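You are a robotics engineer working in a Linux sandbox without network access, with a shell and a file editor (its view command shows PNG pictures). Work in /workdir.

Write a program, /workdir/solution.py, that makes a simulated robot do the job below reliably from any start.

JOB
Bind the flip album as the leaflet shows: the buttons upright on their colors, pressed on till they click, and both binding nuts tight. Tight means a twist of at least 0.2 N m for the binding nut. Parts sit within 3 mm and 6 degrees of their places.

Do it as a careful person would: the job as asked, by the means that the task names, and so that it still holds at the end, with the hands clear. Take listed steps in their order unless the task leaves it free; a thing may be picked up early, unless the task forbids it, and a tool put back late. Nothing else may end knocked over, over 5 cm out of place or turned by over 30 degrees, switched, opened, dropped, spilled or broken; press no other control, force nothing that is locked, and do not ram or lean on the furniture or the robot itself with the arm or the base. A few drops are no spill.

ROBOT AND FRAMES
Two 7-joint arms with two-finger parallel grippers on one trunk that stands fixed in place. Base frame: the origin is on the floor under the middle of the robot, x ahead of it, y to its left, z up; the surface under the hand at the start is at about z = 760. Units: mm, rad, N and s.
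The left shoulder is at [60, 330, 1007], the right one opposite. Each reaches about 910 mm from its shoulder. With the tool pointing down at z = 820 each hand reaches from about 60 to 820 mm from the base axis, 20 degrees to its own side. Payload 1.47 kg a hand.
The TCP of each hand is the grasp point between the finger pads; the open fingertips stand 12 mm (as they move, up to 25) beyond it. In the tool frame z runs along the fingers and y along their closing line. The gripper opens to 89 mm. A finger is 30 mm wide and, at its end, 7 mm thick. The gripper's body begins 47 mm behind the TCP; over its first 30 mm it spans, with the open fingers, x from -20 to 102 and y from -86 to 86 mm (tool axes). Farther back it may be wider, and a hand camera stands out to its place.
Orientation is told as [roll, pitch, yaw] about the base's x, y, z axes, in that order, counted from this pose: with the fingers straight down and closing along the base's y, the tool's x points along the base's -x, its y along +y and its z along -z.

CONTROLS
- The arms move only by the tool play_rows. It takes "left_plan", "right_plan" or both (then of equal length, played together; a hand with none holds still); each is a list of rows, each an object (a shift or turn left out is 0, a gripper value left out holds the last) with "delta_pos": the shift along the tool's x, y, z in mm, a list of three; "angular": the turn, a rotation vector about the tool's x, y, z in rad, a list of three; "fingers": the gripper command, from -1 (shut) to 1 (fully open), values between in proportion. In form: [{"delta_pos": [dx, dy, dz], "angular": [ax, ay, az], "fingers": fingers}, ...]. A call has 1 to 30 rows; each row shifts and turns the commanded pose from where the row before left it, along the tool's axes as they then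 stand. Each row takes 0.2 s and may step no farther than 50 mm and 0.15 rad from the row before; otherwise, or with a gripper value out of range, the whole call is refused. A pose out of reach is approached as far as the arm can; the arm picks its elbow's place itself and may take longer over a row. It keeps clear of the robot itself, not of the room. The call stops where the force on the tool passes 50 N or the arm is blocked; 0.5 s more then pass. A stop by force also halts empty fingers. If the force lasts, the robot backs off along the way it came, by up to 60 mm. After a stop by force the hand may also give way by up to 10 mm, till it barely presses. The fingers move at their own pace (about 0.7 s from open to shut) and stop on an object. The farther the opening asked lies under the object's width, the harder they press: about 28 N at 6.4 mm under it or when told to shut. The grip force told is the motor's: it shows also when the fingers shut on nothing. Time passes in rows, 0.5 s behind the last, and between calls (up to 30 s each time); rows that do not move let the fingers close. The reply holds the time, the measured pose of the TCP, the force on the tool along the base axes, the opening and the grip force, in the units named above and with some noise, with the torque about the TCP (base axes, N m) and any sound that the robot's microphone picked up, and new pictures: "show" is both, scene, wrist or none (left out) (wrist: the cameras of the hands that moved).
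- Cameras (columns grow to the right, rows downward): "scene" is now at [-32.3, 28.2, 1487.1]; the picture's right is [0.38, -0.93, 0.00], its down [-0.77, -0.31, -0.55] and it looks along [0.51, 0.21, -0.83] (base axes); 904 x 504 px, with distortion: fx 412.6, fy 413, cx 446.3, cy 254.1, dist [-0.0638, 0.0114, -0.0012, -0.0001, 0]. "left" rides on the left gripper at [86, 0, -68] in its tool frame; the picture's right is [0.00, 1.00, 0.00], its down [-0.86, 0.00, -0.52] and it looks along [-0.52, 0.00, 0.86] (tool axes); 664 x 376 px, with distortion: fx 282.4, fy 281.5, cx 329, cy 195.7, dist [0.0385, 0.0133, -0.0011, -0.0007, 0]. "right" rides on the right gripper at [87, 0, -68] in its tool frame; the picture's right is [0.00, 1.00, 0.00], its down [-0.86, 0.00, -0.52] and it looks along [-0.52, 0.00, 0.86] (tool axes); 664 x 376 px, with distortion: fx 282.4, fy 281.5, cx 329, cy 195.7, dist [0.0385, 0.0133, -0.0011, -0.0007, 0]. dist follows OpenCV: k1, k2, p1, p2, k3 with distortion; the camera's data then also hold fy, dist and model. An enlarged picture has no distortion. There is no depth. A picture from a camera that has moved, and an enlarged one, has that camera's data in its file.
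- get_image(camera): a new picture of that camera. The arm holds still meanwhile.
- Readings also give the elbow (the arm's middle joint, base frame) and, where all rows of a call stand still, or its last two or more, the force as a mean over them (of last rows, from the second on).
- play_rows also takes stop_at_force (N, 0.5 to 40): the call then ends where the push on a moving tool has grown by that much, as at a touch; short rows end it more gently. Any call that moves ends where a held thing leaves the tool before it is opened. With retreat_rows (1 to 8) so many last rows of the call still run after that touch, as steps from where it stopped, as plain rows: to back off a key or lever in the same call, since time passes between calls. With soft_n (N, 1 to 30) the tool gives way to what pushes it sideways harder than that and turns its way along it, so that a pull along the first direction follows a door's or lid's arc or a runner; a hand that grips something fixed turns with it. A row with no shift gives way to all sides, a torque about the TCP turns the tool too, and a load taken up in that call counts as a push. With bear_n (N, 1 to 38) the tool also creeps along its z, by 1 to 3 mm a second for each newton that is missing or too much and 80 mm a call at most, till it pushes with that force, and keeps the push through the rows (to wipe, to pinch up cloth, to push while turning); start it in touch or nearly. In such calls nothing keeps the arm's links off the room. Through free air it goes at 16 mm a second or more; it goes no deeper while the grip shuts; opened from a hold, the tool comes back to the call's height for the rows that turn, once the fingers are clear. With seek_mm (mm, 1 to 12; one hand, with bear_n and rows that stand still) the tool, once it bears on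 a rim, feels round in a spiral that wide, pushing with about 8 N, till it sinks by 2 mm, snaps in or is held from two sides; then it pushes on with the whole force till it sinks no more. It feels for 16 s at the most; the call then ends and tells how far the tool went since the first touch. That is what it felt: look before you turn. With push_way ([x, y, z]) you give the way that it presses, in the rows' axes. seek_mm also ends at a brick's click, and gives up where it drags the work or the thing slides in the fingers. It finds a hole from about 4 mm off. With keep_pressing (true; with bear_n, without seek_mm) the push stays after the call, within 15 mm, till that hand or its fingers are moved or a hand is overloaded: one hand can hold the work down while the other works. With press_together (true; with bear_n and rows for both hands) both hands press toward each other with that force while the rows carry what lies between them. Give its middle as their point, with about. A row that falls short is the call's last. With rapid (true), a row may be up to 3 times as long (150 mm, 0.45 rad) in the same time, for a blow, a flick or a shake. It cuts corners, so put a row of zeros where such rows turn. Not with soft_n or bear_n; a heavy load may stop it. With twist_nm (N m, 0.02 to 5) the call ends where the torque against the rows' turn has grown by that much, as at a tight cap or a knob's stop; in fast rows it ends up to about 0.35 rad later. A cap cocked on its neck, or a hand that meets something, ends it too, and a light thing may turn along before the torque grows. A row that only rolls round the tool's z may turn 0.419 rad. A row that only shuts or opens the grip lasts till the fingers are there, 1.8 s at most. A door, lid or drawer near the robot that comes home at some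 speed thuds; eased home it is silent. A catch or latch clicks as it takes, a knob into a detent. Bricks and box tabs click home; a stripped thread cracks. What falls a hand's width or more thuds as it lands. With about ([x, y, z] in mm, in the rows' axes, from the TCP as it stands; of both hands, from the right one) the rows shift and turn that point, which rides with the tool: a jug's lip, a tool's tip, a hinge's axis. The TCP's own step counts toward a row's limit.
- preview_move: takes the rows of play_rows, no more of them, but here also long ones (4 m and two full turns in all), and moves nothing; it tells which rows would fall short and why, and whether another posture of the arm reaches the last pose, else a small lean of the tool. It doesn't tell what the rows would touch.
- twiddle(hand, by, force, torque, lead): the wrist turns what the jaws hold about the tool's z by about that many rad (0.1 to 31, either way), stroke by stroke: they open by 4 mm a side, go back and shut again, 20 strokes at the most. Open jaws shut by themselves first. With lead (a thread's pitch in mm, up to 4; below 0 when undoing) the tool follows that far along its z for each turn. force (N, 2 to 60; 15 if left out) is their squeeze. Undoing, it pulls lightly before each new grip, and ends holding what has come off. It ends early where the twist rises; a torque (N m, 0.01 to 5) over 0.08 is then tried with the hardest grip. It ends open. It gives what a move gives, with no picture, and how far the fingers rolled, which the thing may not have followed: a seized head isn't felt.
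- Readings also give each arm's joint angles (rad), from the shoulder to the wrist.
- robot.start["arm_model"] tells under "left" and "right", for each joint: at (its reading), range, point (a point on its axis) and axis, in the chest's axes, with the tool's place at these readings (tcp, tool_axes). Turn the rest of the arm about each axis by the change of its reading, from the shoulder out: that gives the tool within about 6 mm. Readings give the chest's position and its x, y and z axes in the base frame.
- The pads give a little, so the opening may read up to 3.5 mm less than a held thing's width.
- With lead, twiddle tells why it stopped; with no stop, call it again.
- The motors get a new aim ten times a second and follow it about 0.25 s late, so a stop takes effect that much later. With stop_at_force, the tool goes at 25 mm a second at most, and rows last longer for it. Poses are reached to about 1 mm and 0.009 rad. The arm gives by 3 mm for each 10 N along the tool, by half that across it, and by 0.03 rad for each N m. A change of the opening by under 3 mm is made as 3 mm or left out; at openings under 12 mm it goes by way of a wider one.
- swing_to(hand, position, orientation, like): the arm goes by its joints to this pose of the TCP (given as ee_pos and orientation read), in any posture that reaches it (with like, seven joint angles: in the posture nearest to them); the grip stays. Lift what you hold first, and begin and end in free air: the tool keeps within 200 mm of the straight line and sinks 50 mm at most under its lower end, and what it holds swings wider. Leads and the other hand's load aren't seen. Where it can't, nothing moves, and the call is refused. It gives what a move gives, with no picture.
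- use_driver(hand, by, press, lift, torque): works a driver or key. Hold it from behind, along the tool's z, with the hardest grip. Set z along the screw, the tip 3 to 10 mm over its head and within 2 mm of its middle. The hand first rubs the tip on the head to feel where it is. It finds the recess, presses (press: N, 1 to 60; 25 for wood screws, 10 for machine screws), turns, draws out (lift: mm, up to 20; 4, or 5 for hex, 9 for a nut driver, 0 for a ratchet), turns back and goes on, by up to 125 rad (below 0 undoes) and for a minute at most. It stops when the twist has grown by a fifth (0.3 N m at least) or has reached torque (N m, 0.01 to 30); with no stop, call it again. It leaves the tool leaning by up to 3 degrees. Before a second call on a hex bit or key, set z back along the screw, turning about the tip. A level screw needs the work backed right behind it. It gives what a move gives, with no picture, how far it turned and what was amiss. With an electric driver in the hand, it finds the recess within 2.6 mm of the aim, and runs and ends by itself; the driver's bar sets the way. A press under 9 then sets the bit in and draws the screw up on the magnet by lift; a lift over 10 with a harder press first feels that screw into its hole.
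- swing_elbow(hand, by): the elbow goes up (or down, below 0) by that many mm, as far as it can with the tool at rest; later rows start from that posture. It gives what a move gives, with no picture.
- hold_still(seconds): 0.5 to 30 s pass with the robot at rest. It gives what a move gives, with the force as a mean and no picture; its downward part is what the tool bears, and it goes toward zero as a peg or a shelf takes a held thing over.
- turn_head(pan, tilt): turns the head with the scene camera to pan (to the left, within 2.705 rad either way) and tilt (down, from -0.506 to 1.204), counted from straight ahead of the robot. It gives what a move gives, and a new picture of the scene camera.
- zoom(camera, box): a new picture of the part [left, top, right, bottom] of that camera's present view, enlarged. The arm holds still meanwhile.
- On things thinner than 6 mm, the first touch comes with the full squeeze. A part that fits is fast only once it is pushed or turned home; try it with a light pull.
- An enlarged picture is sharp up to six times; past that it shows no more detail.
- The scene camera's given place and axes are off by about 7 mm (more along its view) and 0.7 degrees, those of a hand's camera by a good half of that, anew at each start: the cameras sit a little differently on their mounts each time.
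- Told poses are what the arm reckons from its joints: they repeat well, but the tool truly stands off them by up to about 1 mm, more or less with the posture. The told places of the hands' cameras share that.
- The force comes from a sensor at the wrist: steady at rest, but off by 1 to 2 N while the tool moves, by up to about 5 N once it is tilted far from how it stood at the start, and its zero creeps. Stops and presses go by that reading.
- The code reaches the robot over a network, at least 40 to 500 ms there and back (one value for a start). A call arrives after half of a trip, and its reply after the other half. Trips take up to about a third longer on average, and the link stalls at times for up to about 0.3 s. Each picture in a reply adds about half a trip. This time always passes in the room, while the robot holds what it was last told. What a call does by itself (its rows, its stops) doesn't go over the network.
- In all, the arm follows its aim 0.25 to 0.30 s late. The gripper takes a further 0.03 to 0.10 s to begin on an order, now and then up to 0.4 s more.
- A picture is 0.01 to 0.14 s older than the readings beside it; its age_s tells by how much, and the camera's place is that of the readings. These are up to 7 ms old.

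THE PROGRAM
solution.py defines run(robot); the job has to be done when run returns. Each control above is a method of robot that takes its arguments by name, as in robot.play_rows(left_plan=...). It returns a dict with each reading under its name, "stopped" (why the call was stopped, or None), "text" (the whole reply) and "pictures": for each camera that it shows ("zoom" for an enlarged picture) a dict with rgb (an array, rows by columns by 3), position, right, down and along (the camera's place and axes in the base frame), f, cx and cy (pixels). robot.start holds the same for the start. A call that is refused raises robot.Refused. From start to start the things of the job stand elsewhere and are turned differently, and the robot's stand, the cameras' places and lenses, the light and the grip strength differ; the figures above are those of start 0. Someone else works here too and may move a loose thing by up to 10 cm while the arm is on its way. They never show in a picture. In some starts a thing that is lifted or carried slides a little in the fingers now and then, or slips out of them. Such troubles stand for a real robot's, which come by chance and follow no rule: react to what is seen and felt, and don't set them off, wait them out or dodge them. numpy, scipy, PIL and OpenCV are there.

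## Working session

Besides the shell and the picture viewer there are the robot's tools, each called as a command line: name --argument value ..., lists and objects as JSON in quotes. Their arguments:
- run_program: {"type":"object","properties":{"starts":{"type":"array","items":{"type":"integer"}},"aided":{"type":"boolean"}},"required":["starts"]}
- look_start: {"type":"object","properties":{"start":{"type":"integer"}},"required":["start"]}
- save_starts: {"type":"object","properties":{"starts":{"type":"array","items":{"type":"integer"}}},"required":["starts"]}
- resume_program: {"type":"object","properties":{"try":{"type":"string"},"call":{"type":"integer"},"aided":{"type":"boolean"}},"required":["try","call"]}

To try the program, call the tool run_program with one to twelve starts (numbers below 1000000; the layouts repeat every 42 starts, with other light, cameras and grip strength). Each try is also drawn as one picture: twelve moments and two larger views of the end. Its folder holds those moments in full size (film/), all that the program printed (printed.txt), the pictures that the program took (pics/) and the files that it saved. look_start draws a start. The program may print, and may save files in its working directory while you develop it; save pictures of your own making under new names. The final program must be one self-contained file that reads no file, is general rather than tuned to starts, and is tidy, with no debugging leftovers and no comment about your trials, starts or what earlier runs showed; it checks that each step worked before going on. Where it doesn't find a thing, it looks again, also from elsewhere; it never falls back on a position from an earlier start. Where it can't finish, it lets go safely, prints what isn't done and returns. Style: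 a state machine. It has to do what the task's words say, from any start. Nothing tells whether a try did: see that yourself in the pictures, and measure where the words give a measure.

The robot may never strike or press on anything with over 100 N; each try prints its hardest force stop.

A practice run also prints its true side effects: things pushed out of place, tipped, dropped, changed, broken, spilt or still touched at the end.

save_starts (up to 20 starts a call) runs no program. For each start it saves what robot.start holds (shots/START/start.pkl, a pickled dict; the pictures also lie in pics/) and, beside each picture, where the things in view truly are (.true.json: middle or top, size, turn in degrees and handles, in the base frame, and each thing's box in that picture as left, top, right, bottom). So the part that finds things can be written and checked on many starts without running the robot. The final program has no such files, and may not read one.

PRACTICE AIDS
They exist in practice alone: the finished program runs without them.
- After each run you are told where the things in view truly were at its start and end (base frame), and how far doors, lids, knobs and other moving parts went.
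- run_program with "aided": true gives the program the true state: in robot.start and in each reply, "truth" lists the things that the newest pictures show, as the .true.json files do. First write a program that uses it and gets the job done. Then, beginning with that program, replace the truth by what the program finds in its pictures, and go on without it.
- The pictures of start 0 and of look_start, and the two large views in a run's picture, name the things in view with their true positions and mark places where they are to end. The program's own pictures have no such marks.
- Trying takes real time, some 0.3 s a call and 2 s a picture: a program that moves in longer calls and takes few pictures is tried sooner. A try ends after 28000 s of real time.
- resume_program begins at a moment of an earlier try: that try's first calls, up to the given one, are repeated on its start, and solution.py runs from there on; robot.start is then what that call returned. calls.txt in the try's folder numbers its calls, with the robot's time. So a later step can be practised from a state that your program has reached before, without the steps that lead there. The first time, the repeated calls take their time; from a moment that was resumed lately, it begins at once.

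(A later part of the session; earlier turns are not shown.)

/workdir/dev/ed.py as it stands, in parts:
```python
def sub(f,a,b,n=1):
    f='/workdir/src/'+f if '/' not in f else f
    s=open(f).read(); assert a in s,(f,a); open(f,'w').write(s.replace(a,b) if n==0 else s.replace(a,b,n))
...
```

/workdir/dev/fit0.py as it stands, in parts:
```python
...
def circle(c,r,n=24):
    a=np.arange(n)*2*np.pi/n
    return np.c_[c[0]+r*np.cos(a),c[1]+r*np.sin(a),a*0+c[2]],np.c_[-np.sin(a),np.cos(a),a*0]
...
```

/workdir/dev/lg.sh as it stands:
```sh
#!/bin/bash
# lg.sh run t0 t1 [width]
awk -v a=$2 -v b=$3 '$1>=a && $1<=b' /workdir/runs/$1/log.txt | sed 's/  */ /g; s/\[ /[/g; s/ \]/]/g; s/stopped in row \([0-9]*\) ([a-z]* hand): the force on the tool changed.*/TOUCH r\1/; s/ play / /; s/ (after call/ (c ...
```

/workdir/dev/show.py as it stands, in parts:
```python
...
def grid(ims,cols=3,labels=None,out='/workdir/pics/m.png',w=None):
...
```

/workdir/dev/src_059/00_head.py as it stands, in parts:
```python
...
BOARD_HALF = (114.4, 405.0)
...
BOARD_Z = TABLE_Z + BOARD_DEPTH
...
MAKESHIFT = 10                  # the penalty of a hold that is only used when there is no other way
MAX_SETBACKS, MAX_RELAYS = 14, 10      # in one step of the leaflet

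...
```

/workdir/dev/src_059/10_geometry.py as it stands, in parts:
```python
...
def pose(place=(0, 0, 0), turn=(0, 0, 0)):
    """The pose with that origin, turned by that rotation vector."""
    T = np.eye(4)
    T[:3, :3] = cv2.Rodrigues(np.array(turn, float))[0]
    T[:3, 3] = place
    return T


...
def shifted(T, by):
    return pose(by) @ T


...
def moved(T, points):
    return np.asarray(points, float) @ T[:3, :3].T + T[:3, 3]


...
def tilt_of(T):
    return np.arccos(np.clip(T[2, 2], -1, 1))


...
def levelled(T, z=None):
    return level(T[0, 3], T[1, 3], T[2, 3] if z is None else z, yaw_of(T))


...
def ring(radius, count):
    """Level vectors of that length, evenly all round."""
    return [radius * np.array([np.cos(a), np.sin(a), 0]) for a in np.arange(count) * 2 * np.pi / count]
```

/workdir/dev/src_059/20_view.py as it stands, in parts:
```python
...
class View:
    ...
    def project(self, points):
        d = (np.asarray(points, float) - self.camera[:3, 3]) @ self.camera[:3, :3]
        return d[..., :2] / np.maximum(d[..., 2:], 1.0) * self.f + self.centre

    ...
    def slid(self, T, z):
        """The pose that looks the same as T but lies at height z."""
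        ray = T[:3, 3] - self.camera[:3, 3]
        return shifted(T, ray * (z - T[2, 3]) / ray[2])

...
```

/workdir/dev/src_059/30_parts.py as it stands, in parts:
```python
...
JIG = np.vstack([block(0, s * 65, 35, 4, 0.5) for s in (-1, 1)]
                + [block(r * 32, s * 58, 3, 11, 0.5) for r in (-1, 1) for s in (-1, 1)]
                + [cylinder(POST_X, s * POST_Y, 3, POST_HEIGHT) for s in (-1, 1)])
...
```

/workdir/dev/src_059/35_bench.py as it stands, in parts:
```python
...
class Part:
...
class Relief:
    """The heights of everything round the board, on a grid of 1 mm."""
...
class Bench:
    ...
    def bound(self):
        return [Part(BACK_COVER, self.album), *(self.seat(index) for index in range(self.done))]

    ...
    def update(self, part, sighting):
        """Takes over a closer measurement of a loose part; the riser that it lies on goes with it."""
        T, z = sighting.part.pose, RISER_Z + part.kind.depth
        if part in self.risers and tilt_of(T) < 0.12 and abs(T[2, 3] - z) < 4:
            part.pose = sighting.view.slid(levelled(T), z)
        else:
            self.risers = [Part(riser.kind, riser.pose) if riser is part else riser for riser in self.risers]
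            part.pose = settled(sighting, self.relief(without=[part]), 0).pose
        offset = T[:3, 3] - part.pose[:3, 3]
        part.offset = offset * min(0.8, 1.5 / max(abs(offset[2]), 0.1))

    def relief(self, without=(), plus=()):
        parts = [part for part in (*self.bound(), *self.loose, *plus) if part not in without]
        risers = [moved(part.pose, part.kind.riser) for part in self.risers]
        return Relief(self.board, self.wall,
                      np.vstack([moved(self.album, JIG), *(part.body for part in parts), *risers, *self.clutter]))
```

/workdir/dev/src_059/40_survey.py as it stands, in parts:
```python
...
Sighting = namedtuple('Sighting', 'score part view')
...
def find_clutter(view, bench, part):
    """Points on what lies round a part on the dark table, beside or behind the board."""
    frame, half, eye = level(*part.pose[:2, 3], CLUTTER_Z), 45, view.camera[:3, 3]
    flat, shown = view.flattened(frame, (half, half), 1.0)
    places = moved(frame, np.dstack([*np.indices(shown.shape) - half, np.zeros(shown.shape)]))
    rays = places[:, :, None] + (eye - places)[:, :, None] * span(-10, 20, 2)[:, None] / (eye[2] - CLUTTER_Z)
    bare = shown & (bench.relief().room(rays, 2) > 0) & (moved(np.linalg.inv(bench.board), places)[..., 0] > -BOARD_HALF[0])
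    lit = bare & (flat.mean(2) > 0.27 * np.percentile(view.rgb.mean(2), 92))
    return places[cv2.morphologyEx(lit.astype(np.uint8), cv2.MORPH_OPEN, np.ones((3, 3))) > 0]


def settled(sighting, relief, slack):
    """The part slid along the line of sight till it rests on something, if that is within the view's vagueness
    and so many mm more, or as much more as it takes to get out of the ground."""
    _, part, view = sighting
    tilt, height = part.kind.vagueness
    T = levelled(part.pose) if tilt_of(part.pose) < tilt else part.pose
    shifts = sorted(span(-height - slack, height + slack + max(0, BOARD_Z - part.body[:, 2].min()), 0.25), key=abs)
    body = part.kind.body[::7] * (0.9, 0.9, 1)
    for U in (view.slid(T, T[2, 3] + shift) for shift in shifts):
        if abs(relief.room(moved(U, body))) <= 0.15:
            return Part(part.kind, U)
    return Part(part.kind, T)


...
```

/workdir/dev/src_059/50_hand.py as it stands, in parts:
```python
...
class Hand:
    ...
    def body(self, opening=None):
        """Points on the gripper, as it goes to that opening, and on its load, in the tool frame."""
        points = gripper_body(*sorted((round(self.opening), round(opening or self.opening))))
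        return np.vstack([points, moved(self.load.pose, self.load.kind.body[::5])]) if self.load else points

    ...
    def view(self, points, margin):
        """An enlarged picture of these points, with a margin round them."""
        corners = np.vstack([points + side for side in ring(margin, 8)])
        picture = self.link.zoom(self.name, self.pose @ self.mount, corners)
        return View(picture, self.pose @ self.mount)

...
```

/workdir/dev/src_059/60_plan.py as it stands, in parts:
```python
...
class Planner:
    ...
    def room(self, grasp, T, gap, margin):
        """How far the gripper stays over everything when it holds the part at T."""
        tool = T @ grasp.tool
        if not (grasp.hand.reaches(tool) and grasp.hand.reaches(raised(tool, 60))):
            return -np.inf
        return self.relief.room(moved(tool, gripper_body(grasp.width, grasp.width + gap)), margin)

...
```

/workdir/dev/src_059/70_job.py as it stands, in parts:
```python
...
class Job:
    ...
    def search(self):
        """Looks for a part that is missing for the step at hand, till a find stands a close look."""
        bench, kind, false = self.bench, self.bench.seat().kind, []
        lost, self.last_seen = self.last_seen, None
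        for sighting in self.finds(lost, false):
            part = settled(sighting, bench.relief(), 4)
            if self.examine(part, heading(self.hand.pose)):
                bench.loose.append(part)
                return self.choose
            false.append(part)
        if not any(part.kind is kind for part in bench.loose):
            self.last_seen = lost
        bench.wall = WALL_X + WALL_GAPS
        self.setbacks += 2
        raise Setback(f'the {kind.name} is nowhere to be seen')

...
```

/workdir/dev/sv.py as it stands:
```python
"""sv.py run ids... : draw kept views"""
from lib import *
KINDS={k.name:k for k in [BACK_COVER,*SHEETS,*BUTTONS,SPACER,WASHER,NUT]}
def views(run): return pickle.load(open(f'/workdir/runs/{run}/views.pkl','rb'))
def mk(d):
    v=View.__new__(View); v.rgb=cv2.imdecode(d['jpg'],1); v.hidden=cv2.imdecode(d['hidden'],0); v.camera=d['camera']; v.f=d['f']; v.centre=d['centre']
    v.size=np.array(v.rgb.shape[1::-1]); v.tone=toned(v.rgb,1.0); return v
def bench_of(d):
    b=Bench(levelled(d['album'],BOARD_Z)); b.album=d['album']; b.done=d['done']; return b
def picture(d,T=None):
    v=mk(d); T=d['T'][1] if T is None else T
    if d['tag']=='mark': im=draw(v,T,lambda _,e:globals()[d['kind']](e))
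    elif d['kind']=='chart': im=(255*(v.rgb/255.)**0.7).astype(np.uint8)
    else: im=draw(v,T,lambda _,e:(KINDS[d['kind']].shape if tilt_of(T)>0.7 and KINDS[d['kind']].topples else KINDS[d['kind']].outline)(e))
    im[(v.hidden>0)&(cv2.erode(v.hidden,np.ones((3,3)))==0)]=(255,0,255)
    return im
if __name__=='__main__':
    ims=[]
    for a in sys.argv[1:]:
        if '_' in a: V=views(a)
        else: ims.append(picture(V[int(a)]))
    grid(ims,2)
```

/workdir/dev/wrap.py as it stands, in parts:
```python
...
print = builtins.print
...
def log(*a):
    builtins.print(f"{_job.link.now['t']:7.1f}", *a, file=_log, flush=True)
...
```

```bash
cd /workdir && head -16 runs/059_start127/log.txt | tail -10 | cut -c1-150; dev/lg.sh 059_start127 530 600 200 | grep -v " c[0-9]* l [0-9]* 3.0" | head -40; echo ......; dev/lg.sh 059_start127 725 930 200 | grep -v " c[0-9]* l [0-9]* 3.0" | head -90
```

```text
    9.9        pumpkin button 0.98 [  34.36 -106.92    8.64] yaw -138.6 lean [0.2 1. ] tilt 1
    9.9        cat button 0.90 [129.92 -78.08   3.92] yaw 143.3 lean [ 1.8 16.9] tilt 17
    9.9        ghost button 0.93 [ 107.88 -200.16    9.38] yaw -175.2 lean [-0.5  1. ] tilt 1
    9.9        nut 0.79 [  47.5  -190.07   18.93] yaw -6.5 lean [-0.8  1. ] tilt 1
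    9.9        nut 0.80 [80.68 48.96 18.61] yaw -0.7 lean [0.  0.3] tilt 0
    9.9        washer 0.76 [-75.22 -28.38   4.32] yaw -0.0 lean [-2.1 -0.7] tilt 2
    9.9        washer 0.70 [-74.65  32.64   3.36] yaw -0.0 lean [-3.1 -2. ] tilt 4
    9.9        bat button 0.70 [ 35.79 121.4    9.03] yaw -147.3 lean [ 53.8 -84.5] tilt 100
    9.9 REGISTER step 0 (after call 9)
   29.6       c10 play l 18  [450.4 199.6 895.2] [-0.   -0.    1.58] F [0.1 0.  0.1] w 88.9 0.0  q [ 0.3 -0.1  0.   2.4 -0.   0.9 -1.2]   
 530.3 c289 l 1 [461.1 222.2 846.] [0. -0.01 -1.57] F [0.2 0. 2.5] w 25.9 0.0 
 532.0 c290 l 4 [461.5 222.1 874.] [0. -0.01 -1.57] F [-0.2 0. -0.2] w 25.9 0.1 
 532.0 CHECK step 10 (c 290)
 533.9 c291 l 5 [461.7 200.9 940.9] [-0. -0. -1.57] F [0.1 0.3 0.1] w 69.5 0.1 
 533.9 measure#61 pumpkin button 0.94 shift [0.62 0.53 0.22] turn [0.58 -0.16 0.32] [462.1 222.2 831.37] yaw 0.3 lean [0.6 -0.2] | err [0.11 0.25 0.37] true yaw -90.0 tilt 0
 533.9 CHOOSE step 11 (c 292)
 533.9 plan ghost button left BIND gap 6 w 22 G [2.07 -7.73 16.92] yaw -75.0 lean [0. 0.] tool [578.88 -13.78 792.97] yaw 109.6 lean [0. 0.] goal [461.47 193.67 831.15] yaw -0.0 lean [0. 0.] cpu 0.3
 533.9 LOOK step 11 (c 292)
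 540.3 c293 l 22 [574. -3.1 884.7] [0. -0. 1.91] F [0.1 -0.1 0.2] w 69.5 0.0 q [0.2 0.6 0.4 1.5 -0.3 1.1 -0.5] 
 540.3 measure#62 ghost button 0.84 shift [0.73 -0.01 1.06] tilt 1 [582.28 -21.4 777.1] yaw -175.1 lean [0.9 -0.1] | err [0.29 -1.33 1.11] true yaw 95.0 tilt 0
 540.3 CHOOSE step 11 (c 294)
 540.3 plan ghost button left BIND gap 6 w 22 G [2.07 -7.73 16.92] yaw -75.0 lean [0. 0.] tool [579.43 -13.52 793.03] yaw 109.9 lean [0. 0.] goal [461.47 193.67 831.15] yaw -0.0 lean [0. 0.] cpu 0.2
 540.3 PICK step 11 (c 294)
 544.1 c295 l 5 [570.1 -13.3 858.8] [0. -0.01 1.91] F [-0.1 0.2 0.1] w 28.4 0.1 
 553.3 c299 l 1 [579.4 -14.4 793.3] [0. 0. 1.91] F [-0.2 -0.3 0.4] w 15.1 0.0 
 554.5 c300 l 1 [579.3 -14.4 793.3] [0. 0. 1.91] F [-0.2 -0.3 0.2] w 28.4 0.0 
 554.5 !! SETBACK the fingers did not get hold of the ghost button
 554.5 RECOVER step 11 (c 300)
 556.6 c301 l 6 [579.7 -14. 834.] [0. 0.01 1.91] F [0.1 -0.2 0.1] w 28.4 0.1 
 556.6 CHOOSE step 11 (c 301)
 556.6 plan ghost button left BIND gap 6 w 22 G [2.07 -7.73 16.92] yaw -75.0 lean [0. 0.] tool [579.43 -13.52 793.03] yaw 109.9 lean [0. 0.] goal [461.47 193.67 831.15] yaw -0.0 lean [0. 0.] cpu 0.3
 556.6 LOOK step 11 (c 301)
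 559.0 c302 l 6 [574.9 -2.4 886.3] [0. -0. 1.92] F [-0.2 -0.2 -0.1] w 69.5 0.0 
 559.0 measure#63 ghost button 0.32 shift [14.69 -7.55 5.62] tilt 88 [601.82 -28.96 776.86] yaw -4.1 lean [6.4 88.2] | err [64.84 47.4 5.73] true yaw 91.0 tilt 0
 564.6 c304 l 14 [563.1 -28.4 885.9] [-0. -0. -2.8] F [0. -0.2 0.] w 69.5 0.1 q [0.5 0.6 0.2 1.5 -0.1 1.1 1.] 
 564.6 measure#64 ghost button 0.21 shift [6.45 3.43 11.92] tilt 60 [584.26 -17.42 785.5] yaw 176.8 lean [-2.7 -60.3] | err [56.6 58.38 12.02] true yaw 91.0 tilt 0
 564.6 !! SETBACK the ghost button is not where it was seen
 564.6 RECOVER step 11 (c 305)
 567.7 c306 l 2 [562.8 -28. 894.4] [-0. -0. -2.8] F [-0.2 -0.2 0.] w 69.5 0.0 
 567.7 SEARCH step 11 (c 306)
 571.8 c307 l 16 [534.3 -1.2 955.3] [-0.01 0. 1.58] F [-0.2 0. 0.] w 69.5 0.1 q [0.2 0.4 0.5 1.6 -0.2 1.2 -0.8] 
 571.8 sightings#65 1 of 2 missing ['ghost button']
 571.8 ghost button 0.88 [58.61 -255.86 11.25] yaw -178.6 lean [1.3 4.3] tilt 5
 575.6 c309 l 6 [531.9 -57.5 888.1] [-0. -0. 1.58] F [-0.2 0. 0.5] w 69.5 0.0 
 575.6 measure#67 ghost button 0.85 shift [0.32 -0.11 0.13] tilt 1 [532.59 -76.92 776.9] yaw -178.7 lean [0.8 -0.2] | err [0.6 -0.85 0.9] true yaw 91.0 tilt 0
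 575.6 CHOOSE step 11 (c 310)
 575.6 plan ghost button left BIND gap 12 w 22 G [-2.07 -7.73 16.92] yaw 75.0 lean [0. 0.] tool [534.47 -68.87 793.07] yaw -103.7 lean [0. 0.] goal [461.47 193.67 831.15] yaw -0.0 lean [0. 0.] cpu 0.0
 575.6 PICK step 11 (c 310)
 583.0 c311 l 23 [533.9 -69.3 822.1] [-0. 0. -1.81] F [-0.1 0.2 -0.1] w 33.5 0.1 q [0.7 0.7 -0. 1.5 0. 1. 2.] 
 593.0 c315 l 1 [534.4 -68.6 793.1] [0. -0. -1.81] F [-0.4 0.1 -0.1] w 21.2 21.8 
......
 727.9 c372 r 11 25.3 [462.1 166.5 847.6] [0. -0.01 1.57] F [-2.2 -3.4 11.9] w 22.0 23.9 snap q [1.2 0.7 -0.4 1.4 0.3 1.1 2.3] 
 729.0 c373 r 1 [462. 166.5 847.6] [0. -0.01 1.57] F [2.4 0.6 3.8] w 22.0 24.2 
 730.0 c374 r 1 [461.5 166.3 847.5] [0. -0.01 1.57] F [3. 1.1 3.] w 22.0 24.3 
 730.0 LET_GO step 12 (c 374)
 731.3 c375 r 1 [461.1 166.3 846.7] [0. -0.01 1.57] F [1.2 1. 1.4] w 25.9 0.2 
 733.0 c376 r 4 [461.8 165.9 877.1] [0. -0.01 1.57] F [1.4 0.5 0.4] w 25.9 0.0 
 733.0 CHECK step 12 (c 376)
 734.9 c377 r 5 [461.5 186.6 940.2] [0.01 0. 1.57] F [1.2 0.3 0.5] w 69.5 0.1 
 734.9 measure#77 cat button 0.93 shift [1.82 -1.22 0.45] turn [-0.35 -0.23 0.17] [462.65 165.4 831.9] yaw 0.2 lean [-0.4 -0.2] | err [-0.33 0.37 0.9] true yaw -90.0 tilt 0
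 734.9 CHOOSE step 13 (c 378)
 734.9 plan bat button right RELAY gap 12 w 22 G [-18.43 -4.94 9.98] yaw -165.0 lean [15.9 -59.3] tool [488.06 292.85 803.71] yaw 34.9 lean [8.7 -40.6] goal [524.61 74.02 781.57] yaw 89.8 lean [0. 0.]
 734.9 LOOK step 13 (c 378)
 743.0 c379 r 29 [500.4 262.5 905.5] [0.16 0.12 -1.22] F [1.5 0.5 0.4] w 69.5 0.0 q [0.8 0.9 0.2 0.9 -0.1 1.1 -0.9] 
 743.0 measure#78 bat button 0.20 shift [8.25 13.25 1.11] tilt 91 [512.61 316.24 789.29] yaw 108.6 lean [-86. -28.9] | err [-78.8 267.5 19.36] true yaw -17.0 tilt 34
 749.1 c381 r 17 [473.1 284.2 905.9] [-0.18 0.08 2.96] F [1.8 0.5 0.9] w 69.5 0.0 q [1.1 0.9 -0.2 0.9 0.2 1.1 1.1] 
 749.1 measure#79 bat button 0.29 shift [14.09 9.61 9.96] tilt 95 [525.02 307.91 797.75] yaw 0.7 lean [-1. 95.3] | err [-72.96 263.86 28.21] true yaw -17.0 tilt 34
 749.1 !! SETBACK the bat button is not where it was seen
 749.1 RECOVER step 13 (c 382)
 749.1 SEARCH step 13 (c 382)
 754.5 c383 r 13 [487.7 260.1 948.7] [0.07 0.19 -1.83] F [1.4 0.5 0.6] w 69.5 0.0 q [0.9 0.8 0. 0.9 -0. 1.2 -0.4] 
 754.5 sightings#80 0 of 2 missing ['bat button']
 757.5 c385 r 8 [474.9 268.6 948.8] [-0.08 0.18 -2.62] F [1.6 0.8 0.4] w 69.5 0.0 
 757.5 sightings#82 0 of 2 missing ['bat button']
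 764.9 c387 r 30 [351.8 -420.7 1047.1] [-0.03 -0.01 2.28] F [1.3 0.8 0.4] w 69.5 0.1 q [0.4 -0.7 -0.5 2.3 -0.3 1.5 0.9] 
 766.9 c388 r 6 [331.2 -540.1 1059.9] [0. -0. 2.04] F [1. 0.8 0.7] w 69.5 0.0 
 768.5 c389 swin r 0 [330.7 -539.7 1059.9] [0. 0. 2.04] F [1.6 0.9 0.7] w 69.5 0.1 
 768.5 sightings#84 2 of 2 missing []
 768.5 bat button 0.70 [-11.46 -42.5 61.91] yaw 12.3 lean [-17.6 81.7] tilt 84
 768.5 bat button 0.70 [106.46 -136.5 8.42] yaw 179.7 lean [-0.1 -102.] tilt 102
 780.9 c395 r 30 [440.6 153.7 962.7] [-0. 0. 2.04] F [1.2 0.7 0.9] w 69.5 0.0 q [0.5 0.6 0.6 1.4 -0.3 1.3 2.2] 
 782.0 c396 r 1 [440.1 153.1 959.] [-0. 0. 2.04] F [1.5 0.8 0.6] w 69.5 0.0 
 782.0 measure#88 bat button 0.68 shift [11.55 -1.29 0.59] tilt 162 [463.1 134.13 830.94] yaw 124.5 lean [-112.5 -116.4] | err [-128.79 89.05 65.69] true yaw -17.0 tilt 34
 787.6 c398 r 14 [434.3 125.4 956.1] [-0. -0. -2.68] F [1.4 0.8 0.2] w 69.5 0.1 q [0.2 0.6 0.9 1.5 -0.4 1.3 0.7] 
 787.6 measure#89 bat button 0.69 shift [14.21 6.22 1.56] tilt 162 [465.36 140.37 831.9] yaw -164.1 lean [19.3 -161.1] | err [-126.13 96.56 66.66] true yaw -17.0 tilt 34
 792.1 c400 r 9 [567.7 32.8 897.5] [-0. -0. -2.68] F [1.4 0.5 0.4] w 69.5 0.1 
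 792.1 measure#90 bat button 0.97 shift [8.65 2.12 -6.42] tilt 34 [596.3 44.35 774.34] yaw 75.5 lean [0.2 34.3] | err [0.48 0.37 0.21] true yaw -17.0 tilt 34
 792.1 CHOOSE step 13 (c 401)
 792.1 CHOOSE step 13 (c 401)
 792.1 LOOK step 13 (c 401)
 798.1 c402 r 3 [574.9 36. 889.6] [-0. -0. -2.68] F [1.5 0.4 0.6] w 69.5 0.0 
 798.1 measure#91 bat button 0.97 shift [0.48 0.48 0.97] tilt 34 [596.62 44.74 774.79] yaw 75.5 lean [0.2 34.] | err [0.83 0.76 0.64] true yaw -17.0 tilt 34
 798.1 CHOOSE step 13 (c 403)
 798.1 plan bat button right RELAY gap 12 w 22 G [-1.5 5.58 17.61] yaw -75.0 lean [-33.2 -8.9] tool [604.29 46.21 801.27] yaw 0.3 lean [0.5 -0.4] goal [554.88 148.91 777.71] yaw 179.8 lean [0. 0.] cpu
 798.1 PICK step 13 (c 403)
 805.9 c404 r 22 [618.9 46. 824.] [0.01 -0.01 0.01] F [1.6 0.7 0.6] w 33.5 0.0 q [0.1 1.1 1. 1.1 -0.9 1.3 -2.2] 
 808.6 c405 r 9 3.0 [616.5 45.4 817.7] [0.01 -0.01 0.01] F [1.7 0.5 0.5] w 33.5 0.0 
 811.2 c406 r 9 3.0 [610.9 45.8 809.8] [0.01 -0.01 0.01] F [1.4 0.7 0.7] w 33.5 0.0 
 813.7 c407 r 8 3.0 [603.8 45.6 800.] [0. -0.01 0.01] F [1.2 0.8 0.7] w 33.5 0.1 
 815.3 c408 r 1 [603.3 46.1 800.6] [0.01 -0.01 0.01] F [1.6 1.3 2.3] w 15.5 0.7 
 816.5 c409 r 1 [603.3 46. 800.5] [0.01 -0.01 0.01] F [1.5 0.6 0.3] w 33.5 0.0 
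 816.5 !! SETBACK the fingers did not get hold of the bat button
 816.5 RECOVER step 13 (c 409)
 818.2 c410 r 4 [603.8 46.1 830.9] [0.01 -0.01 0.01] F [1.3 0.9 0.3] w 33.5 0.1 
 818.2 CHOOSE step 13 (c 410)
 818.2 plan bat button right RELAY gap 12 w 22 G [-2.81 10.47 17.44] yaw -75.0 lean [-24.9 -6.7] tool [600. 46.16 803.96] yaw 0.4 lean [0.4 8.2] goal [554.88 148.91 777.74] yaw 179.8 lean [0. 0.] cpu 
 818.2 LOOK step 13 (c 410)
 821.1 c411 r 5 [616.4 46.5 899.6] [0. -0. 0.01] F [1.3 1.2 0.5] w 69.5 0.2 
 821.1 measure#92 bat button 0.98 shift [0.02 -0.2 -9.] tilt 24 [598.46 46.16 774.88] yaw 78.3 lean [-0.1 23.6] | err [-0.54 0.15 1.3] true yaw -13.0 tilt 23
 821.1 CHOOSE step 13 (c 412)
 821.1 plan bat button right RELAY gap 12 w 22 G [-1.68 6.26 15.94] yaw -75.0 lean [-16.6 -4.4] tool [595.95 45.64 800.29] yaw 3.1 lean [0.9 6.5] goal [554.88 148.91 778.45] yaw 179.8 lean [0. 0.] cpu
 821.1 PICK step 13 (c 412)
 825.5 c413 r 5 [603. 46.3 826.5] [0.03 0.11 0.06] F [1.1 0.9 0.6] w 33.5 0.0 
 828.6 c414 r 11 3.0 [605.6 45.9 819.1] [0.02 0.11 0.06] F [1. 0.2 0.5] w 33.5 0.0 q [0.1 1.2 1. 1. -0.9 1.4 -2.3] 
 831.1 c415 r 8 3.0 [601.7 46.1 810.] [0.02 0.11 0.06] F [1.3 0.3 0.6] w 33.5 0.1 
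 833.5 c416 r 8 3.0 [595.9 46.3 799.9] [0.03 0.11 0.05] F [1.1 0.6 0.6] w 33.5 0.0 
 834.8 c417 r 1 [596.2 46.3 800.3] [0.03 0.11 0.05] F [2.1 0.5 1.9] w 14.4 0.1 
 836.2 c418 r 1 [596.4 46.3 799.3] [0.03 0.11 0.05] F [1.2 0.4 0.4] w 33.5 0.1 
 836.2 !! SETBACK the fingers did not get hold of the bat button
 836.2 RECOVER step 13 (c 418)
 837.9 c419 r 4 [596.1 46.5 830.5] [0.03 0.11 0.05] F [0.9 0.5 0.4] w 33.5 0.1 
 837.9 CHOOSE step 13 (c 419)
 837.9 plan bat button right RELAY gap 12 w 22 G [-0. 15.01 16.45] yaw -90.0 lean [-17.2 -0.] tool [588.61 49.06 804.04] yaw -11.0 lean [-3.5 6.8] goal [554.94 163.91 777.94] yaw -150.2 lean [0. 0.] c
 837.9 LOOK step 13 (c 419)
 840.8 c420 r 5 [613.3 41.6 897.9] [0. -0.01 -0.19] F [1.5 0.4 0.5] w 69.5 0.0 
 840.8 measure#93 bat button 0.98 shift [4.19 0.72 -8.18] tilt 22 [599.56 46.7 774.96] yaw 76.0 lean [-0. 22.1] | err [-0.32 0.7 2.32] true yaw -15.0 tilt 21
 840.8 CHOOSE step 13 (c 421)
 840.8 plan bat button left BIND gap 12 w 22 G [1.55 -5.78 20.48] yaw -75.0 lean [-4.4 -1.2] tool [609.65 47.16 799.88] yaw 1.0 lean [0.1 17.5] goal [460.82 138.62 831.45] yaw -0.0 lean [0. 0.] cpu 0.
 840.8 LOOK step 13 (c 421)
 849.0 c422 r 29 [329.7 -539.5 1059.9] [-0. -0. -1.8] F [1. 0.9 0.4] w 69.5 0.1 q [-2.4 1. 2.3 2.2 -0.7 1.7 -1.3] 
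 853.5 c423 swin r 0 [330.2 -539.7 1059.8] [0. 0. -1.8] F [1.2 0.7 0.8] w 69.5 0.1 
 859.6 c424 l 26 [614.1 47.1 897.4] [0. 0. 0.02] F [-0.5 0. 0.2] w 69.8 0.2 q [0.5 0.6 -0. 1.4 0. 1.1 -2.7] 
 859.6 measure#94 bat button 0.96 shift [2.33 -1. -8.13] tilt 23 [598.78 46.06 775.] yaw 76.0 lean [-0. 22.5] | err [-1.14 0.06 2.38] true yaw -15.0 tilt 21
 859.6 CHOOSE step 13 (c 425)
 859.6 plan bat button left RELAY gap 12 w 22 G [-3.05 11.39 15.14] yaw -75.0 lean [-10. -2.7] tool [590.63 45.67 801.7] yaw 1.0 lean [0.2 12.2] goal [544.94 163.95 778.16] yaw -150.2 lean [0. 0.] cpu
 859.6 PICK step 13 (c 425)
 863.9 c426 l 5 [593.3 45.9 826.8] [0.01 0.21 0.01] F [-0.2 0.2 -0.4] w 33.8 0.0 
 873.6 c430 l 1 [591.5 45.3 801.1] [0.01 0.21 0.03] F [-0.1 0.3 0.4] w 15.1 0.2 
 874.9 c431 l 1 [591.5 45.3 801.] [0.01 0.21 0.03] F [-0.5 0. 0.2] w 33.8 0.0 
 874.9 !! SETBACK the fingers did not get hold of the bat button
 874.9 RECOVER step 13 (c 431)
```

```bash
cd /workdir && grep -H "measure#" runs/05[0-9]_*/log.txt | python -c "
import sys,re
for l in sys.stdin:
    m=re.search(r'runs/(\S+)/log.txt:\s*(\S+)\s+measure#(\d+) (.*?) (\d\.\d\d) shift \[(.*?)\] tilt (\d+)',l)
    if m:
        s=[float(v) for v in m[6].split()]
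        if float(m[5])>=0.8 and abs(s[2])>5.5: print(m[1],m[2],m[3],m[4],m[5],s,m[7])
"; sed -n 1,70p src/10_geometry.py
```

```text
053_start89 336.9 36 spacer 0.88 [1.06, 2.64, -5.55] 8
054_start100 231.9 26 spacer 0.89 [-0.76, 1.71, -6.03] 7
054_start103 582.5 71 bat button 0.98 [9.12, 0.49, -7.73] 27
054_start85 671.7 83 bat button 0.97 [7.75, -0.25, -7.36] 34
055_start21 1125.0 135 nut 0.80 [4.68, -2.17, -8.13] 55
057_start107 403.8 51 spacer 0.84 [-6.29, -3.11, 6.72] 1
057_start107 528.5 69 spacer 0.89 [-5.69, -3.43, 7.2] 1
057_start107 639.6 84 pumpkin button 0.93 [4.5, 8.93, -7.36] 1
058_start104 916.4 101 bat button 0.97 [3.54, 1.19, -9.47] 28
058_start104 943.0 102 bat button 0.93 [-0.04, -1.85, -10.28] 22
058_start111 77.8 14 spacer 0.86 [-3.74, -3.25, 10.91] 8
058_start111 123.6 16 spacer 0.92 [0.85, 1.64, -5.62] 7
058_start111 148.1 20 spacer 0.88 [-0.71, -0.97, 6.26] 8
058_start111 675.5 103 purple page 0.91 [0.22, 0.13, 5.66] 5
058_start111 769.8 107 purple page 0.85 [-8.42, 0.0, 5.69] 5
058_start111 888.3 118 spacer 0.95 [0.63, -1.51, 6.24] 5
059_start127 792.1 90 bat button 0.97 [8.65, 2.12, -6.42] 34
059_start127 821.1 92 bat button 0.98 [0.02, -0.2, -9.0] 24
059_start127 840.8 93 bat button 0.98 [4.19, 0.72, -8.18] 22
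059_start127 859.6 94 bat button 0.96 [2.33, -1.0, -8.13] 23
059_start127 891.5 95 bat button 0.98 [3.65, 0.88, -8.52] 22
059_start127 907.3 96 bat button 0.96 [2.77, -1.35, -8.22] 22
059_start129 532.5 60 ghost button 0.96 [6.82, 0.36, -6.45] 34
059_start129 699.8 76 cat button 0.97 [2.42, 1.49, -8.72] 41
059_start129 723.5 77 cat button 0.97 [-1.33, 3.32, -8.9] 40
059_start129 772.9 78 cat button 0.97 [3.01, 3.21, -8.67] 34
059_start129 794.9 79 cat button 0.98 [2.97, 2.66, -9.43] 33
059_start129 829.1 84 cat button 0.97 [2.61, 1.5, -10.06] 27
059_start129 878.8 90 cat button 0.98 [2.38, -2.96, -10.3] 32
059_start131 956.3 85 washer 0.92 [-17.33, -5.33, -7.75] 179
059_start133 700.0 61 ghost button 0.97 [-3.1, 2.88, 6.31] 34
# ---------------------------------------------------------------- poses (4 x 4, mm and rad)

def pose(place=(0, 0, 0), turn=(0, 0, 0)):
    """The pose with that origin, turned by that rotation vector."""
    T = np.eye(4)
    T[:3, :3] = cv2.Rodrigues(np.array(turn, float))[0]
    T[:3, 3] = place
    return T


def level(x, y, z, yaw=0.0):
    return pose((x, y, z), (0, 0, yaw))


def shifted(T, by):
    return pose(by) @ T


def turned(T, pivot, turn):
    return pose(pivot, turn) @ shifted(T, -pivot)


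def moved(T, points):
    return np.asarray(points, float) @ T[:3, :3].T + T[:3, 3]


def turn_of(T):
    return Rotation.from_matrix(T[:3, :3]).as_rotvec()


def yaw_of(T):
    """The turn about the vertical that is left once the lean of a z-up pose is taken out."""
    return np.arctan2(T[1, 0] - T[0, 1], T[0, 0] + T[1, 1])


def lean_of(T):
    """The level rotation vector that tips the vertical onto the pose's z."""
    return turn_of(T @ pose(turn=(0, 0, -yaw_of(T))))


def tilt_of(T):
    return np.arccos(np.clip(T[2, 2], -1, 1))


def wrapped(angle):
    return (angle + np.pi) % (2 * np.pi) - np.pi


def apart(A, B):
    """The level distance between two poses."""
    return np.hypot(*(A[:2, 3] - B[:2, 3]))


def levelled(T, z=None):
    return level(T[0, 3], T[1, 3], T[2, 3] if z is None else z, yaw_of(T))


def raised(T, by):
    return shifted(T, (0, 0, by))


def ring(radius, count):
    """Level vectors of that length, evenly all round."""
    return [radius * np.array([np.cos(a), np.sin(a), 0]) for a in np.arange(count) * 2 * np.pi / count]
```

```bash
cd /workdir && cat > dev/q2.py <<'E'
from nw import *
from sv import views, mk
cases={'059_start129':(60,66,71,76,77,78,79,84,85,90,91),'059_start127':(90,91,92,93,94,95,96),'058_start104':(101,102),'059_start133':(61,),'054_start103':(71,),'054_start85':(83,)}
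for run,ids in cases.items():
    V=views(run)
    for i in ids:
        d=V[i]; view=mk(d); part=Part(KINDS[d['kind']],d['T'][1]); out=[]
        for dx in (-4,-3,-2,-1,0,1,2,3,4):
            b=Bench(levelled(shifted(d['album'],(dx,0,0)),BOARD_Z)); b.done=d['done']
            out.append(settled(Sighting(1,part,view),b.relief(),0).pose[2,3]-part.pose[2,3])
        print(run,i,f'tilt {np.degrees(tilt_of(part.pose)):.0f}',np.round(out,1))
E
cd dev && python q2.py; cd ..; PYTHONPATH=dev python - <<'E'
from ed import *
sub('40_survey.py','''    and so many mm more, or as much more as it takes to get out of the ground."""''','''    and so many mm more, or as much more as it takes to get out of the ground. Edges may lie a little off."""''')
sub('40_survey.py','''    body = part.kind.body[::7] * (0.9, 0.9, 1)
    for U in (view.slid(T, T[2, 3] + shift) for shift in shifts):
        if abs(relief.room(moved(U, body))) <= 0.15:
''','''    body, nudges = part.kind.body[::7] * (0.9, 0.9, 1), np.array(ring(0, 1) + ring(3, 8))[:, None]
    for U in (view.slid(T, T[2, 3] + shift) for shift in shifts):
        rooms = relief.room(moved(U, body) + nudges)
        if rooms.min() <= 0.15 and rooms.max() >= -0.15:
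''')
E
echo NEW; cd dev && python q2.py
```

```text
059_start129 60 tilt 34 [-1.3 -1.3 -1.3 -1.3 -1.3 -0.5  0.5  1.4  2.2]
059_start129 66 tilt 22 [-0.8 -0.8 -0.8 -0.8 -0.8 -0.8 -0.6 -0.3 -0.1]
059_start129 71 tilt 26 [-0.  -0.  -0.  -0.  -0.  -0.   0.5  1.   0. ]
059_start129 76 tilt 41 [-0.3 -0.3 -0.3 -0.3 -0.3 -0.1  0.7  1.4  2.2]
059_start129 77 tilt 40 [-1.3 -1.3 -1.3 -1.3 -1.3 -1.3 -0.   1.2  2.2]
059_start129 78 tilt 34 [-0.8 -0.8 -0.8 -0.8 -0.8 -0.6 -0.1  0.9  1.7]
059_start129 79 tilt 33 [-0.8 -0.8 -0.8 -0.8 -0.8 -0.5  0.2  0.9  1.7]
059_start129 84 tilt 27 [-0.3 -0.3 -0.3 -0.3 -0.3 -0.3  0.5  0.7  1.2]
059_start129 85 tilt 27 [-0.5 -0.5 -0.5 -0.5 -0.5 -0.   0.2  0.   1.2]
059_start129 90 tilt 32 [-0.6 -0.6 -0.6 -0.6 -0.6 -0.6  0.2  0.7  1.4]
059_start129 91 tilt 26 [-0.5 -0.5 -0.5 -0.5 -0.5 -0.5 -0.1  0.4  0. ]
059_start127 90 tilt 34 [-0.5 -0.5 -0.5 -0.5 -0.5 -0.5  0.   0.2  0.7]
059_start127 91 tilt 34 [-1.  -1.  -1.  -1.  -1.  -1.  -0.8 -0.3  0.2]
059_start127 92 tilt 24 [-1.8 -1.8 -1.8 -1.8 -1.8 -1.8 -1.8 -1.5 -0.8]
059_start127 93 tilt 22 [-2.  -2.  -2.  -2.  -2.  -2.  -2.  -1.8 -1.5]
059_start127 94 tilt 23 [-2.  -2.  -2.  -2.  -2.  -2.  -2.  -1.5 -1. ]
059_start127 95 tilt 22 [-1.8 -1.8 -1.8 -1.8 -1.8 -1.8 -1.8 -1.3 -0.8]
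059_start127 96 tilt 22 [-2.  -2.  -2.  -2.  -2.  -2.  -2.  -1.5 -1.1]
058_start104 101 tilt 28 [-0.5 -0.5 -0.5 -0.5 -0.5 -0.3  0.2  0.5  1.2]
058_start104 102 tilt 22 [-1.  -1.  -1.  -1.  -1.  -0.8 -0.3 -0.   0. ]
059_start133 61 tilt 34 [ 2.4  1.7  1.  -0.3 -0.3 -0.8 -0.8 -0.8 -0.8]
054_start103 71 tilt 27 [-0.3 -0.3 -0.3 -0.3 -0.3  0.2  1.   1.5  2.2]
054_start85 83 tilt 34 [0.2 0.2 0.2 0.2 0.2 1.  1.5 2.2 2.4]
NEW
059_start129 60 tilt 34 [-1.3 -1.3 -0.5 -0.  -0.  -0.  -0.  -0.  -0. ]
059_start129 66 tilt 22 [-0.8 -0.8 -0.8 -0.6 -0.3 -0.1 -0.1 -0.1 -0.1]
059_start129 71 tilt 26 [-0. -0. -0. -0. -0. -0. -0. -0. -0.]
059_start129 76 tilt 41 [-0.3 -0.3 -0.1 -0.1 -0.1 -0.1 -0.1 -0.1 -0.1]
059_start129 77 tilt 40 [-1.3 -1.3 -1.3 -0.  -0.  -0.  -0.  -0.  -0. ]
059_start129 78 tilt 34 [-0.8 -0.8 -0.6 -0.1 -0.1 -0.1 -0.1 -0.1 -0.1]
059_start129 79 tilt 33 [-0.8 -0.8 -0.5 -0.1 -0.1 -0.1 -0.1 -0.1 -0.1]
059_start129 84 tilt 27 [-0.3 -0.3 -0.3 -0.  -0.  -0.  -0.  -0.  -0. ]
059_start129 85 tilt 27 [-0.5 -0.5 -0.  -0.  -0.  -0.  -0.  -0.  -0. ]
059_start129 90 tilt 32 [-0.6 -0.6 -0.6 -0.1 -0.1 -0.1 -0.1 -0.1 -0.1]
059_start129 91 tilt 26 [-0.5 -0.5 -0.5 -0.1 -0.1 -0.1 -0.1 -0.1 -0.1]
059_start127 90 tilt 34 [-0.5 -0.5 -0.5 -0.5 -0.  -0.  -0.  -0.  -0. ]
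059_start127 91 tilt 34 [-1.  -1.  -1.  -0.8 -0.3 -0.  -0.  -0.  -0. ]
059_start127 92 tilt 24 [-1.8 -1.8 -1.8 -1.8 -1.5 -0.8 -0.3 -0.  -0. ]
059_start127 93 tilt 22 [-2.  -2.  -2.  -2.  -1.8 -1.5 -1.  -0.5 -0. ]
059_start127 94 tilt 23 [-2.  -2.  -2.  -2.  -1.5 -1.  -0.5 -0.3 -0. ]
059_start127 95 tilt 22 [-1.8 -1.8 -1.8 -1.8 -1.3 -0.8 -0.3 -0.  -0. ]
059_start127 96 tilt 22 [-2.  -2.  -2.  -2.  -1.5 -1.1 -0.6 -0.1 -0.1]
058_start104 101 tilt 28 [-0.5 -0.5 -0.3 -0.  -0.  -0.  -0.  -0.  -0. ]
058_start104 102 tilt 22 [-1.  -1.  -0.8 -0.3 -0.  -0.  -0.  -0.  -0. ]
059_start133 61 tilt 34 [-0.  -0.  -0.  -0.  -0.  -0.  -0.3 -0.3 -0.8]
054_start103 71 tilt 27 [-0.3 -0.3 -0.  -0.  -0.  -0.  -0.  -0.   0.2]
054_start85 83 tilt 34 [0.2 0.2 0.2 0.2 0.2 0.2 0.2 0.2 1. ]
```

```bash
cd /workdir && cp dev/src_059/40_survey.py src/40_survey.py && cat > dev/q3.py <<'E'
from nw import *
from sv import views, mk
cases={'059_start129':((71,76),(76,77),(84,85)),'059_start127':((90,91),(90,92),(90,93)),'058_start104':((101,102),)}
for run,ids in cases.items():
    V=views(run)
    for i,j in ids:
        d=V[i]; b=Bench(levelled(d['album'],BOARD_Z)); b.done=d['done']
        part=Part(KINDS[d['kind']],d['T'][1])
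        b.update(part,Sighting(1,part,mk(d))); b.clutter.append(find_clutter(mk(d),b,part)); b.loose.append(part)
        e=V[j]; seen=Part(part.kind,e['T'][1]); b.update(part,Sighting(1,seen,mk(e)))
        print(run,i,j,'clutter points',len(b.clutter[0]),'lifted by',round(part.pose[2,3]-seen.pose[2,3],1))
E
cd dev && python q3.py; cd ..; PYTHONPATH=dev python - <<'E'
from ed import *
sub('40_survey.py','''    bare = shown & (bench.relief().room(rays, 2) > 0) & (moved(np.linalg.inv(bench.board), places)[..., 0] > -BOARD_HALF[0])
''','''    bare = shown & (bench.relief(plus=[part]).room(rays, 2) > 0)
    bare &= moved(np.linalg.inv(bench.board), places)[..., 0] > -BOARD_HALF[0]
''')
sub('35_bench.py','''settled(sighting, self.relief(without=[part]), 0).pose''','''settled(sighting, self.relief(without=[part], cluttered=False), 0).pose''')
sub('35_bench.py','''    def relief(self, without=(), plus=()):
        parts = [part for part in (*self.bound(), *self.loose, *plus) if part not in without]
        risers = [moved(part.pose, part.kind.riser) for part in self.risers]
        return Relief(self.board, self.wall,
                      np.vstack([moved(self.album, JIG), *(part.body for part in parts), *risers, *self.clutter]))
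''','''    def relief(self, without=(), plus=(), cluttered=True):
        parts = [part.body for part in (*self.bound(), *self.loose, *plus) if part not in without]
        risers = [moved(part.pose, part.kind.riser) for part in self.risers]
        clutter = self.clutter if cluttered else []
        return Relief(self.board, self.wall, np.vstack([moved(self.album, JIG), *parts, *risers, *clutter]))
''')
sub('70_job.py','''            part = settled(sighting, bench.relief(), 4)''','''            part = settled(sighting, bench.relief(cluttered=False), 4)''')
sub('00_head.py','''MAX_SETBACKS, MAX_RELAYS = 14, 10      # in one step of the leaflet''','''MAX_SETBACKS, MAX_RELAYS = 20, 12      # in one step of the leaflet''')
E
echo NEW; cd dev && python q3.py; grep -n "setbacks" ../src/*.py | cut -c1-170
```

```text
059_start129 71 76 clutter points 128 lifted by 9.8
059_start129 76 77 clutter points 0 lifted by -1.3
059_start129 84 85 clutter points 97 lifted by 10.0
059_start127 90 91 clutter points 433 lifted by 0.0
059_start127 90 92 clutter points 433 lifted by 8.2
059_start127 90 93 clutter points 433 lifted by 0.0
058_start104 101 102 clutter points 167 lifted by 8.9
NEW
059_start129 71 76 clutter points 0 lifted by -0.3
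059_start129 76 77 clutter points 0 lifted by -1.3
059_start129 84 85 clutter points 0 lifted by -0.5
059_start127 90 91 clutter points 251 lifted by -1.0
059_start127 90 92 clutter points 251 lifted by -1.8
059_start127 90 93 clutter points 251 lifted by -2.0
058_start104 101 102 clutter points 0 lifted by -1.0
../src/70_job.py:27:                self.setbacks += 1
../src/70_job.py:28:                state = self.recover if self.setbacks <= MAX_SETBACKS else self.give_up
../src/70_job.py:52:        view = self.inspect(sheet, 40, np.pi / 2 + self.setbacks, 130)
../src/70_job.py:53:        score, seen, _ = measure(view, sheet, 32 + 3 * self.setbacks, sheet.kind.yaws(0.07))
../src/70_job.py:158:        hand.travel(next(hand.sighting_poses(around, marks, 7 + min(self.setbacks, 5)), tool), relief)
../src/70_job.py:187:        elif self.setbacks < 5:
../src/70_job.py:193:        self.bench.album = find_album(hand, self.bench, 15 if self.setbacks > self.misses else 6)
../src/70_job.py:231:        if seen is not None and self.setbacks < 3:
../src/70_job.py:334:        self.setbacks += 2
../src/70_job.py:349:            return self.carry if self.setbacks % 4 else self.unload
../src/70_job.py:352:        if self.setbacks % 5 == 4:
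../src/70_job.py:379:        self.setbacks = self.misses = self.helps = self.relays = 0
../src/70_job.py:491:            hand.travel(tool_at(place, hand.side * np.pi / 2 + 0.2 * self.setbacks), self.bench.relief())
../src/70_job.py:527:        view = self.inspect(Part(WASHER, bench.board @ level(x, y, 70)), margin, first_heading + np.pi * self.setbacks, 120)
```

```bash
cd /workdir/dev && python - <<'E'
from nw import *
from sv import views, mk, picture
V=views('059_start127'); ims=[]
for i in (90,92):
    d=V[i]; b=Bench(levelled(d['album'],BOARD_Z)); b.done=d['done']
    part=Part(KINDS[d['kind']],d['T'][1]); v=mk(d)
    b.update(part,Sighting(1,part,v)); c=find_clutter(v,b,part)
    im=picture(d)
    for u,w in v.project(c): cv2.circle(im,(int(u),int(w)),1,(255,0,0),-1)
    ims.append(im); print(moved(np.linalg.inv(b.board),c).min(0),moved(np.linalg.inv(b.board),c).max(0))
grid(ims,2)
E
```

```text
[ 139.36 -177.33    5.  ] [ 152.36 -152.33    5.  ]
[ 139.29 -179.4     5.  ] [ 147.3 -157.4    5. ]
```

View /workdir/pics/m.png

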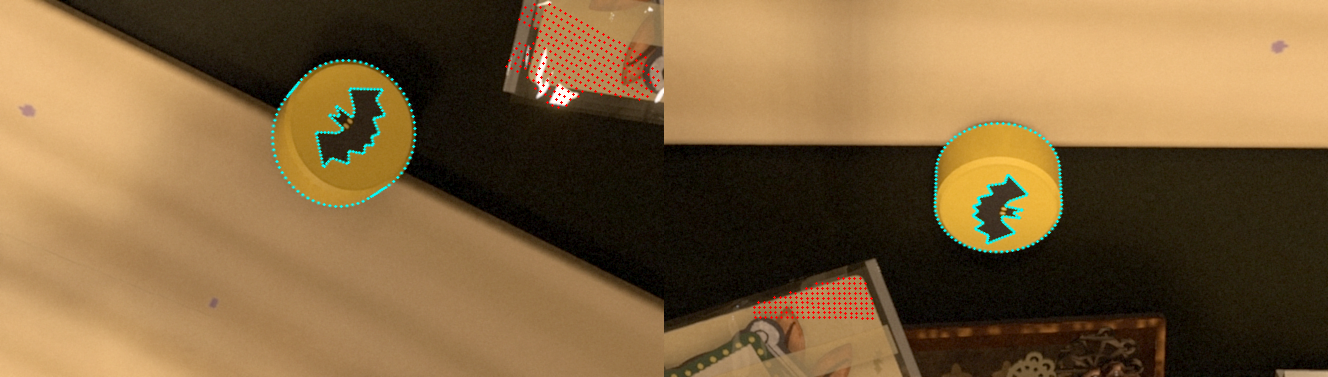

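```bash
cd /workdir && grep -H "measure#" runs/0[45][0-9]_*/log.txt | python -c "
import sys,re
for l in sys.stdin:
    m=re.search(r'runs/(\S+)/log.txt:\s*(\S+)\s+measure#(\d+) (.*? button) (\d\.\d\d) shift \[(.*?)\] tilt (\d+) \[(.*?)\](.*)',l)
    if m:
        p=[float(v) for v in m[8].split()]
        if float(m[5])>=0.55 and p[2]>812: print(m[1],m[2],m[3],m[4],m[5],'tilt',m[7],p,m[9].split('|')[-1][:70])
"; grep -n "def slid" -A10 src/20_view.py
```

```text
040_start53 684.4 79 ghost button 0.62 tilt 1 [445.04, 204.32, 834.96]  err [ 0.06 -2.6  -2.04] true yaw -18.0 tilt 41
040_start53 689.4 80 ghost button 0.88 tilt 41 [446.18, 204.13, 836.37]  err [0.38 0.28 0.57] true yaw -18.0 tilt 41
040_start53 716.0 81 ghost button 0.81 tilt 42 [446.18, 204.03, 836.53]  err [ 0.35 -0.75  0.8 ] true yaw -18.0 tilt 42
041_start56 943.5 102 bat button 0.98 tilt 179 [599.5, 102.87, 820.53]  err [-0.55 -0.15 -0.47] true yaw -122.0 tilt 180
041_start57 990.9 132 cat button 0.57 tilt 178 [562.65, 172.6, 832.65]  err [ 18.78 122.6   61.65] true yaw 140.0 tilt 148
041_start58 748.9 90 ghost button 0.96 tilt 0 [522.55, 24.44, 831.47]  err [0.57 0.43 0.47] true yaw -134.0 tilt 0
044_start48 741.5 80 cat button 0.92 tilt 16 [500.06, 166.28, 832.1]  err [ 0.41  0.33 -0.72] true yaw -90.0 tilt 16
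044_start57 1166.2 125 cat button 0.59 tilt 160 [563.98, 168.4, 829.57]  err [ -3.58 138.04  63.26] true yaw 115.0 tilt 180
044_start57 1176.9 126 cat button 0.60 tilt 159 [560.1, 166.94, 828.22]  err [ -8.24 133.8   61.89] true yaw 115.0 tilt 180
054_start85 657.7 81 bat button 0.64 tilt 158 [459.63, 137.97, 826.92]  err [-134.69   92.67   61.56] true yaw -16.0 tilt 34
054_start85 667.5 82 bat button 0.68 tilt 160 [463.55, 134.32, 828.14]  err [-128.04   89.33   62.83] true yaw -16.0 tilt 34
054_start98 663.6 69 ghost button 0.55 tilt 159 [561.79, 140.14, 828.6]  err [-91.24  32.66  62.28] true yaw 8.0 tilt 0
059_start127 782.0 88 bat button 0.68 tilt 162 [463.1, 134.13, 830.94]  err [-128.79   89.05   65.69] true yaw -17.0 tilt 34
059_start127 787.6 89 bat button 0.69 tilt 162 [465.36, 140.37, 831.9]  err [-126.13   96.56   66.66] true yaw -17.0 tilt 34
40:    def slid(self, T, z):
41-        """The pose that looks the same as T but lies at height z."""
42-        ray = T[:3, 3] - self.camera[:3, 3]
43-        return shifted(T, ray * (z - T[2, 3]) / ray[2])
44-
45-    def mm_per_pixel(self, point):
46-        return (point - self.camera[:3, 3]) @ self.camera[:3, 2] / self.f
47-
48-    def flattened(self, T, half, step):
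49-        """The plane z = 0 of T as seen from above (rows along x, columns along y), and where it shows."""
50-        xs, ys = (np.arange(-round(h / step), round(h / step) + 1) * step for h in half)
```

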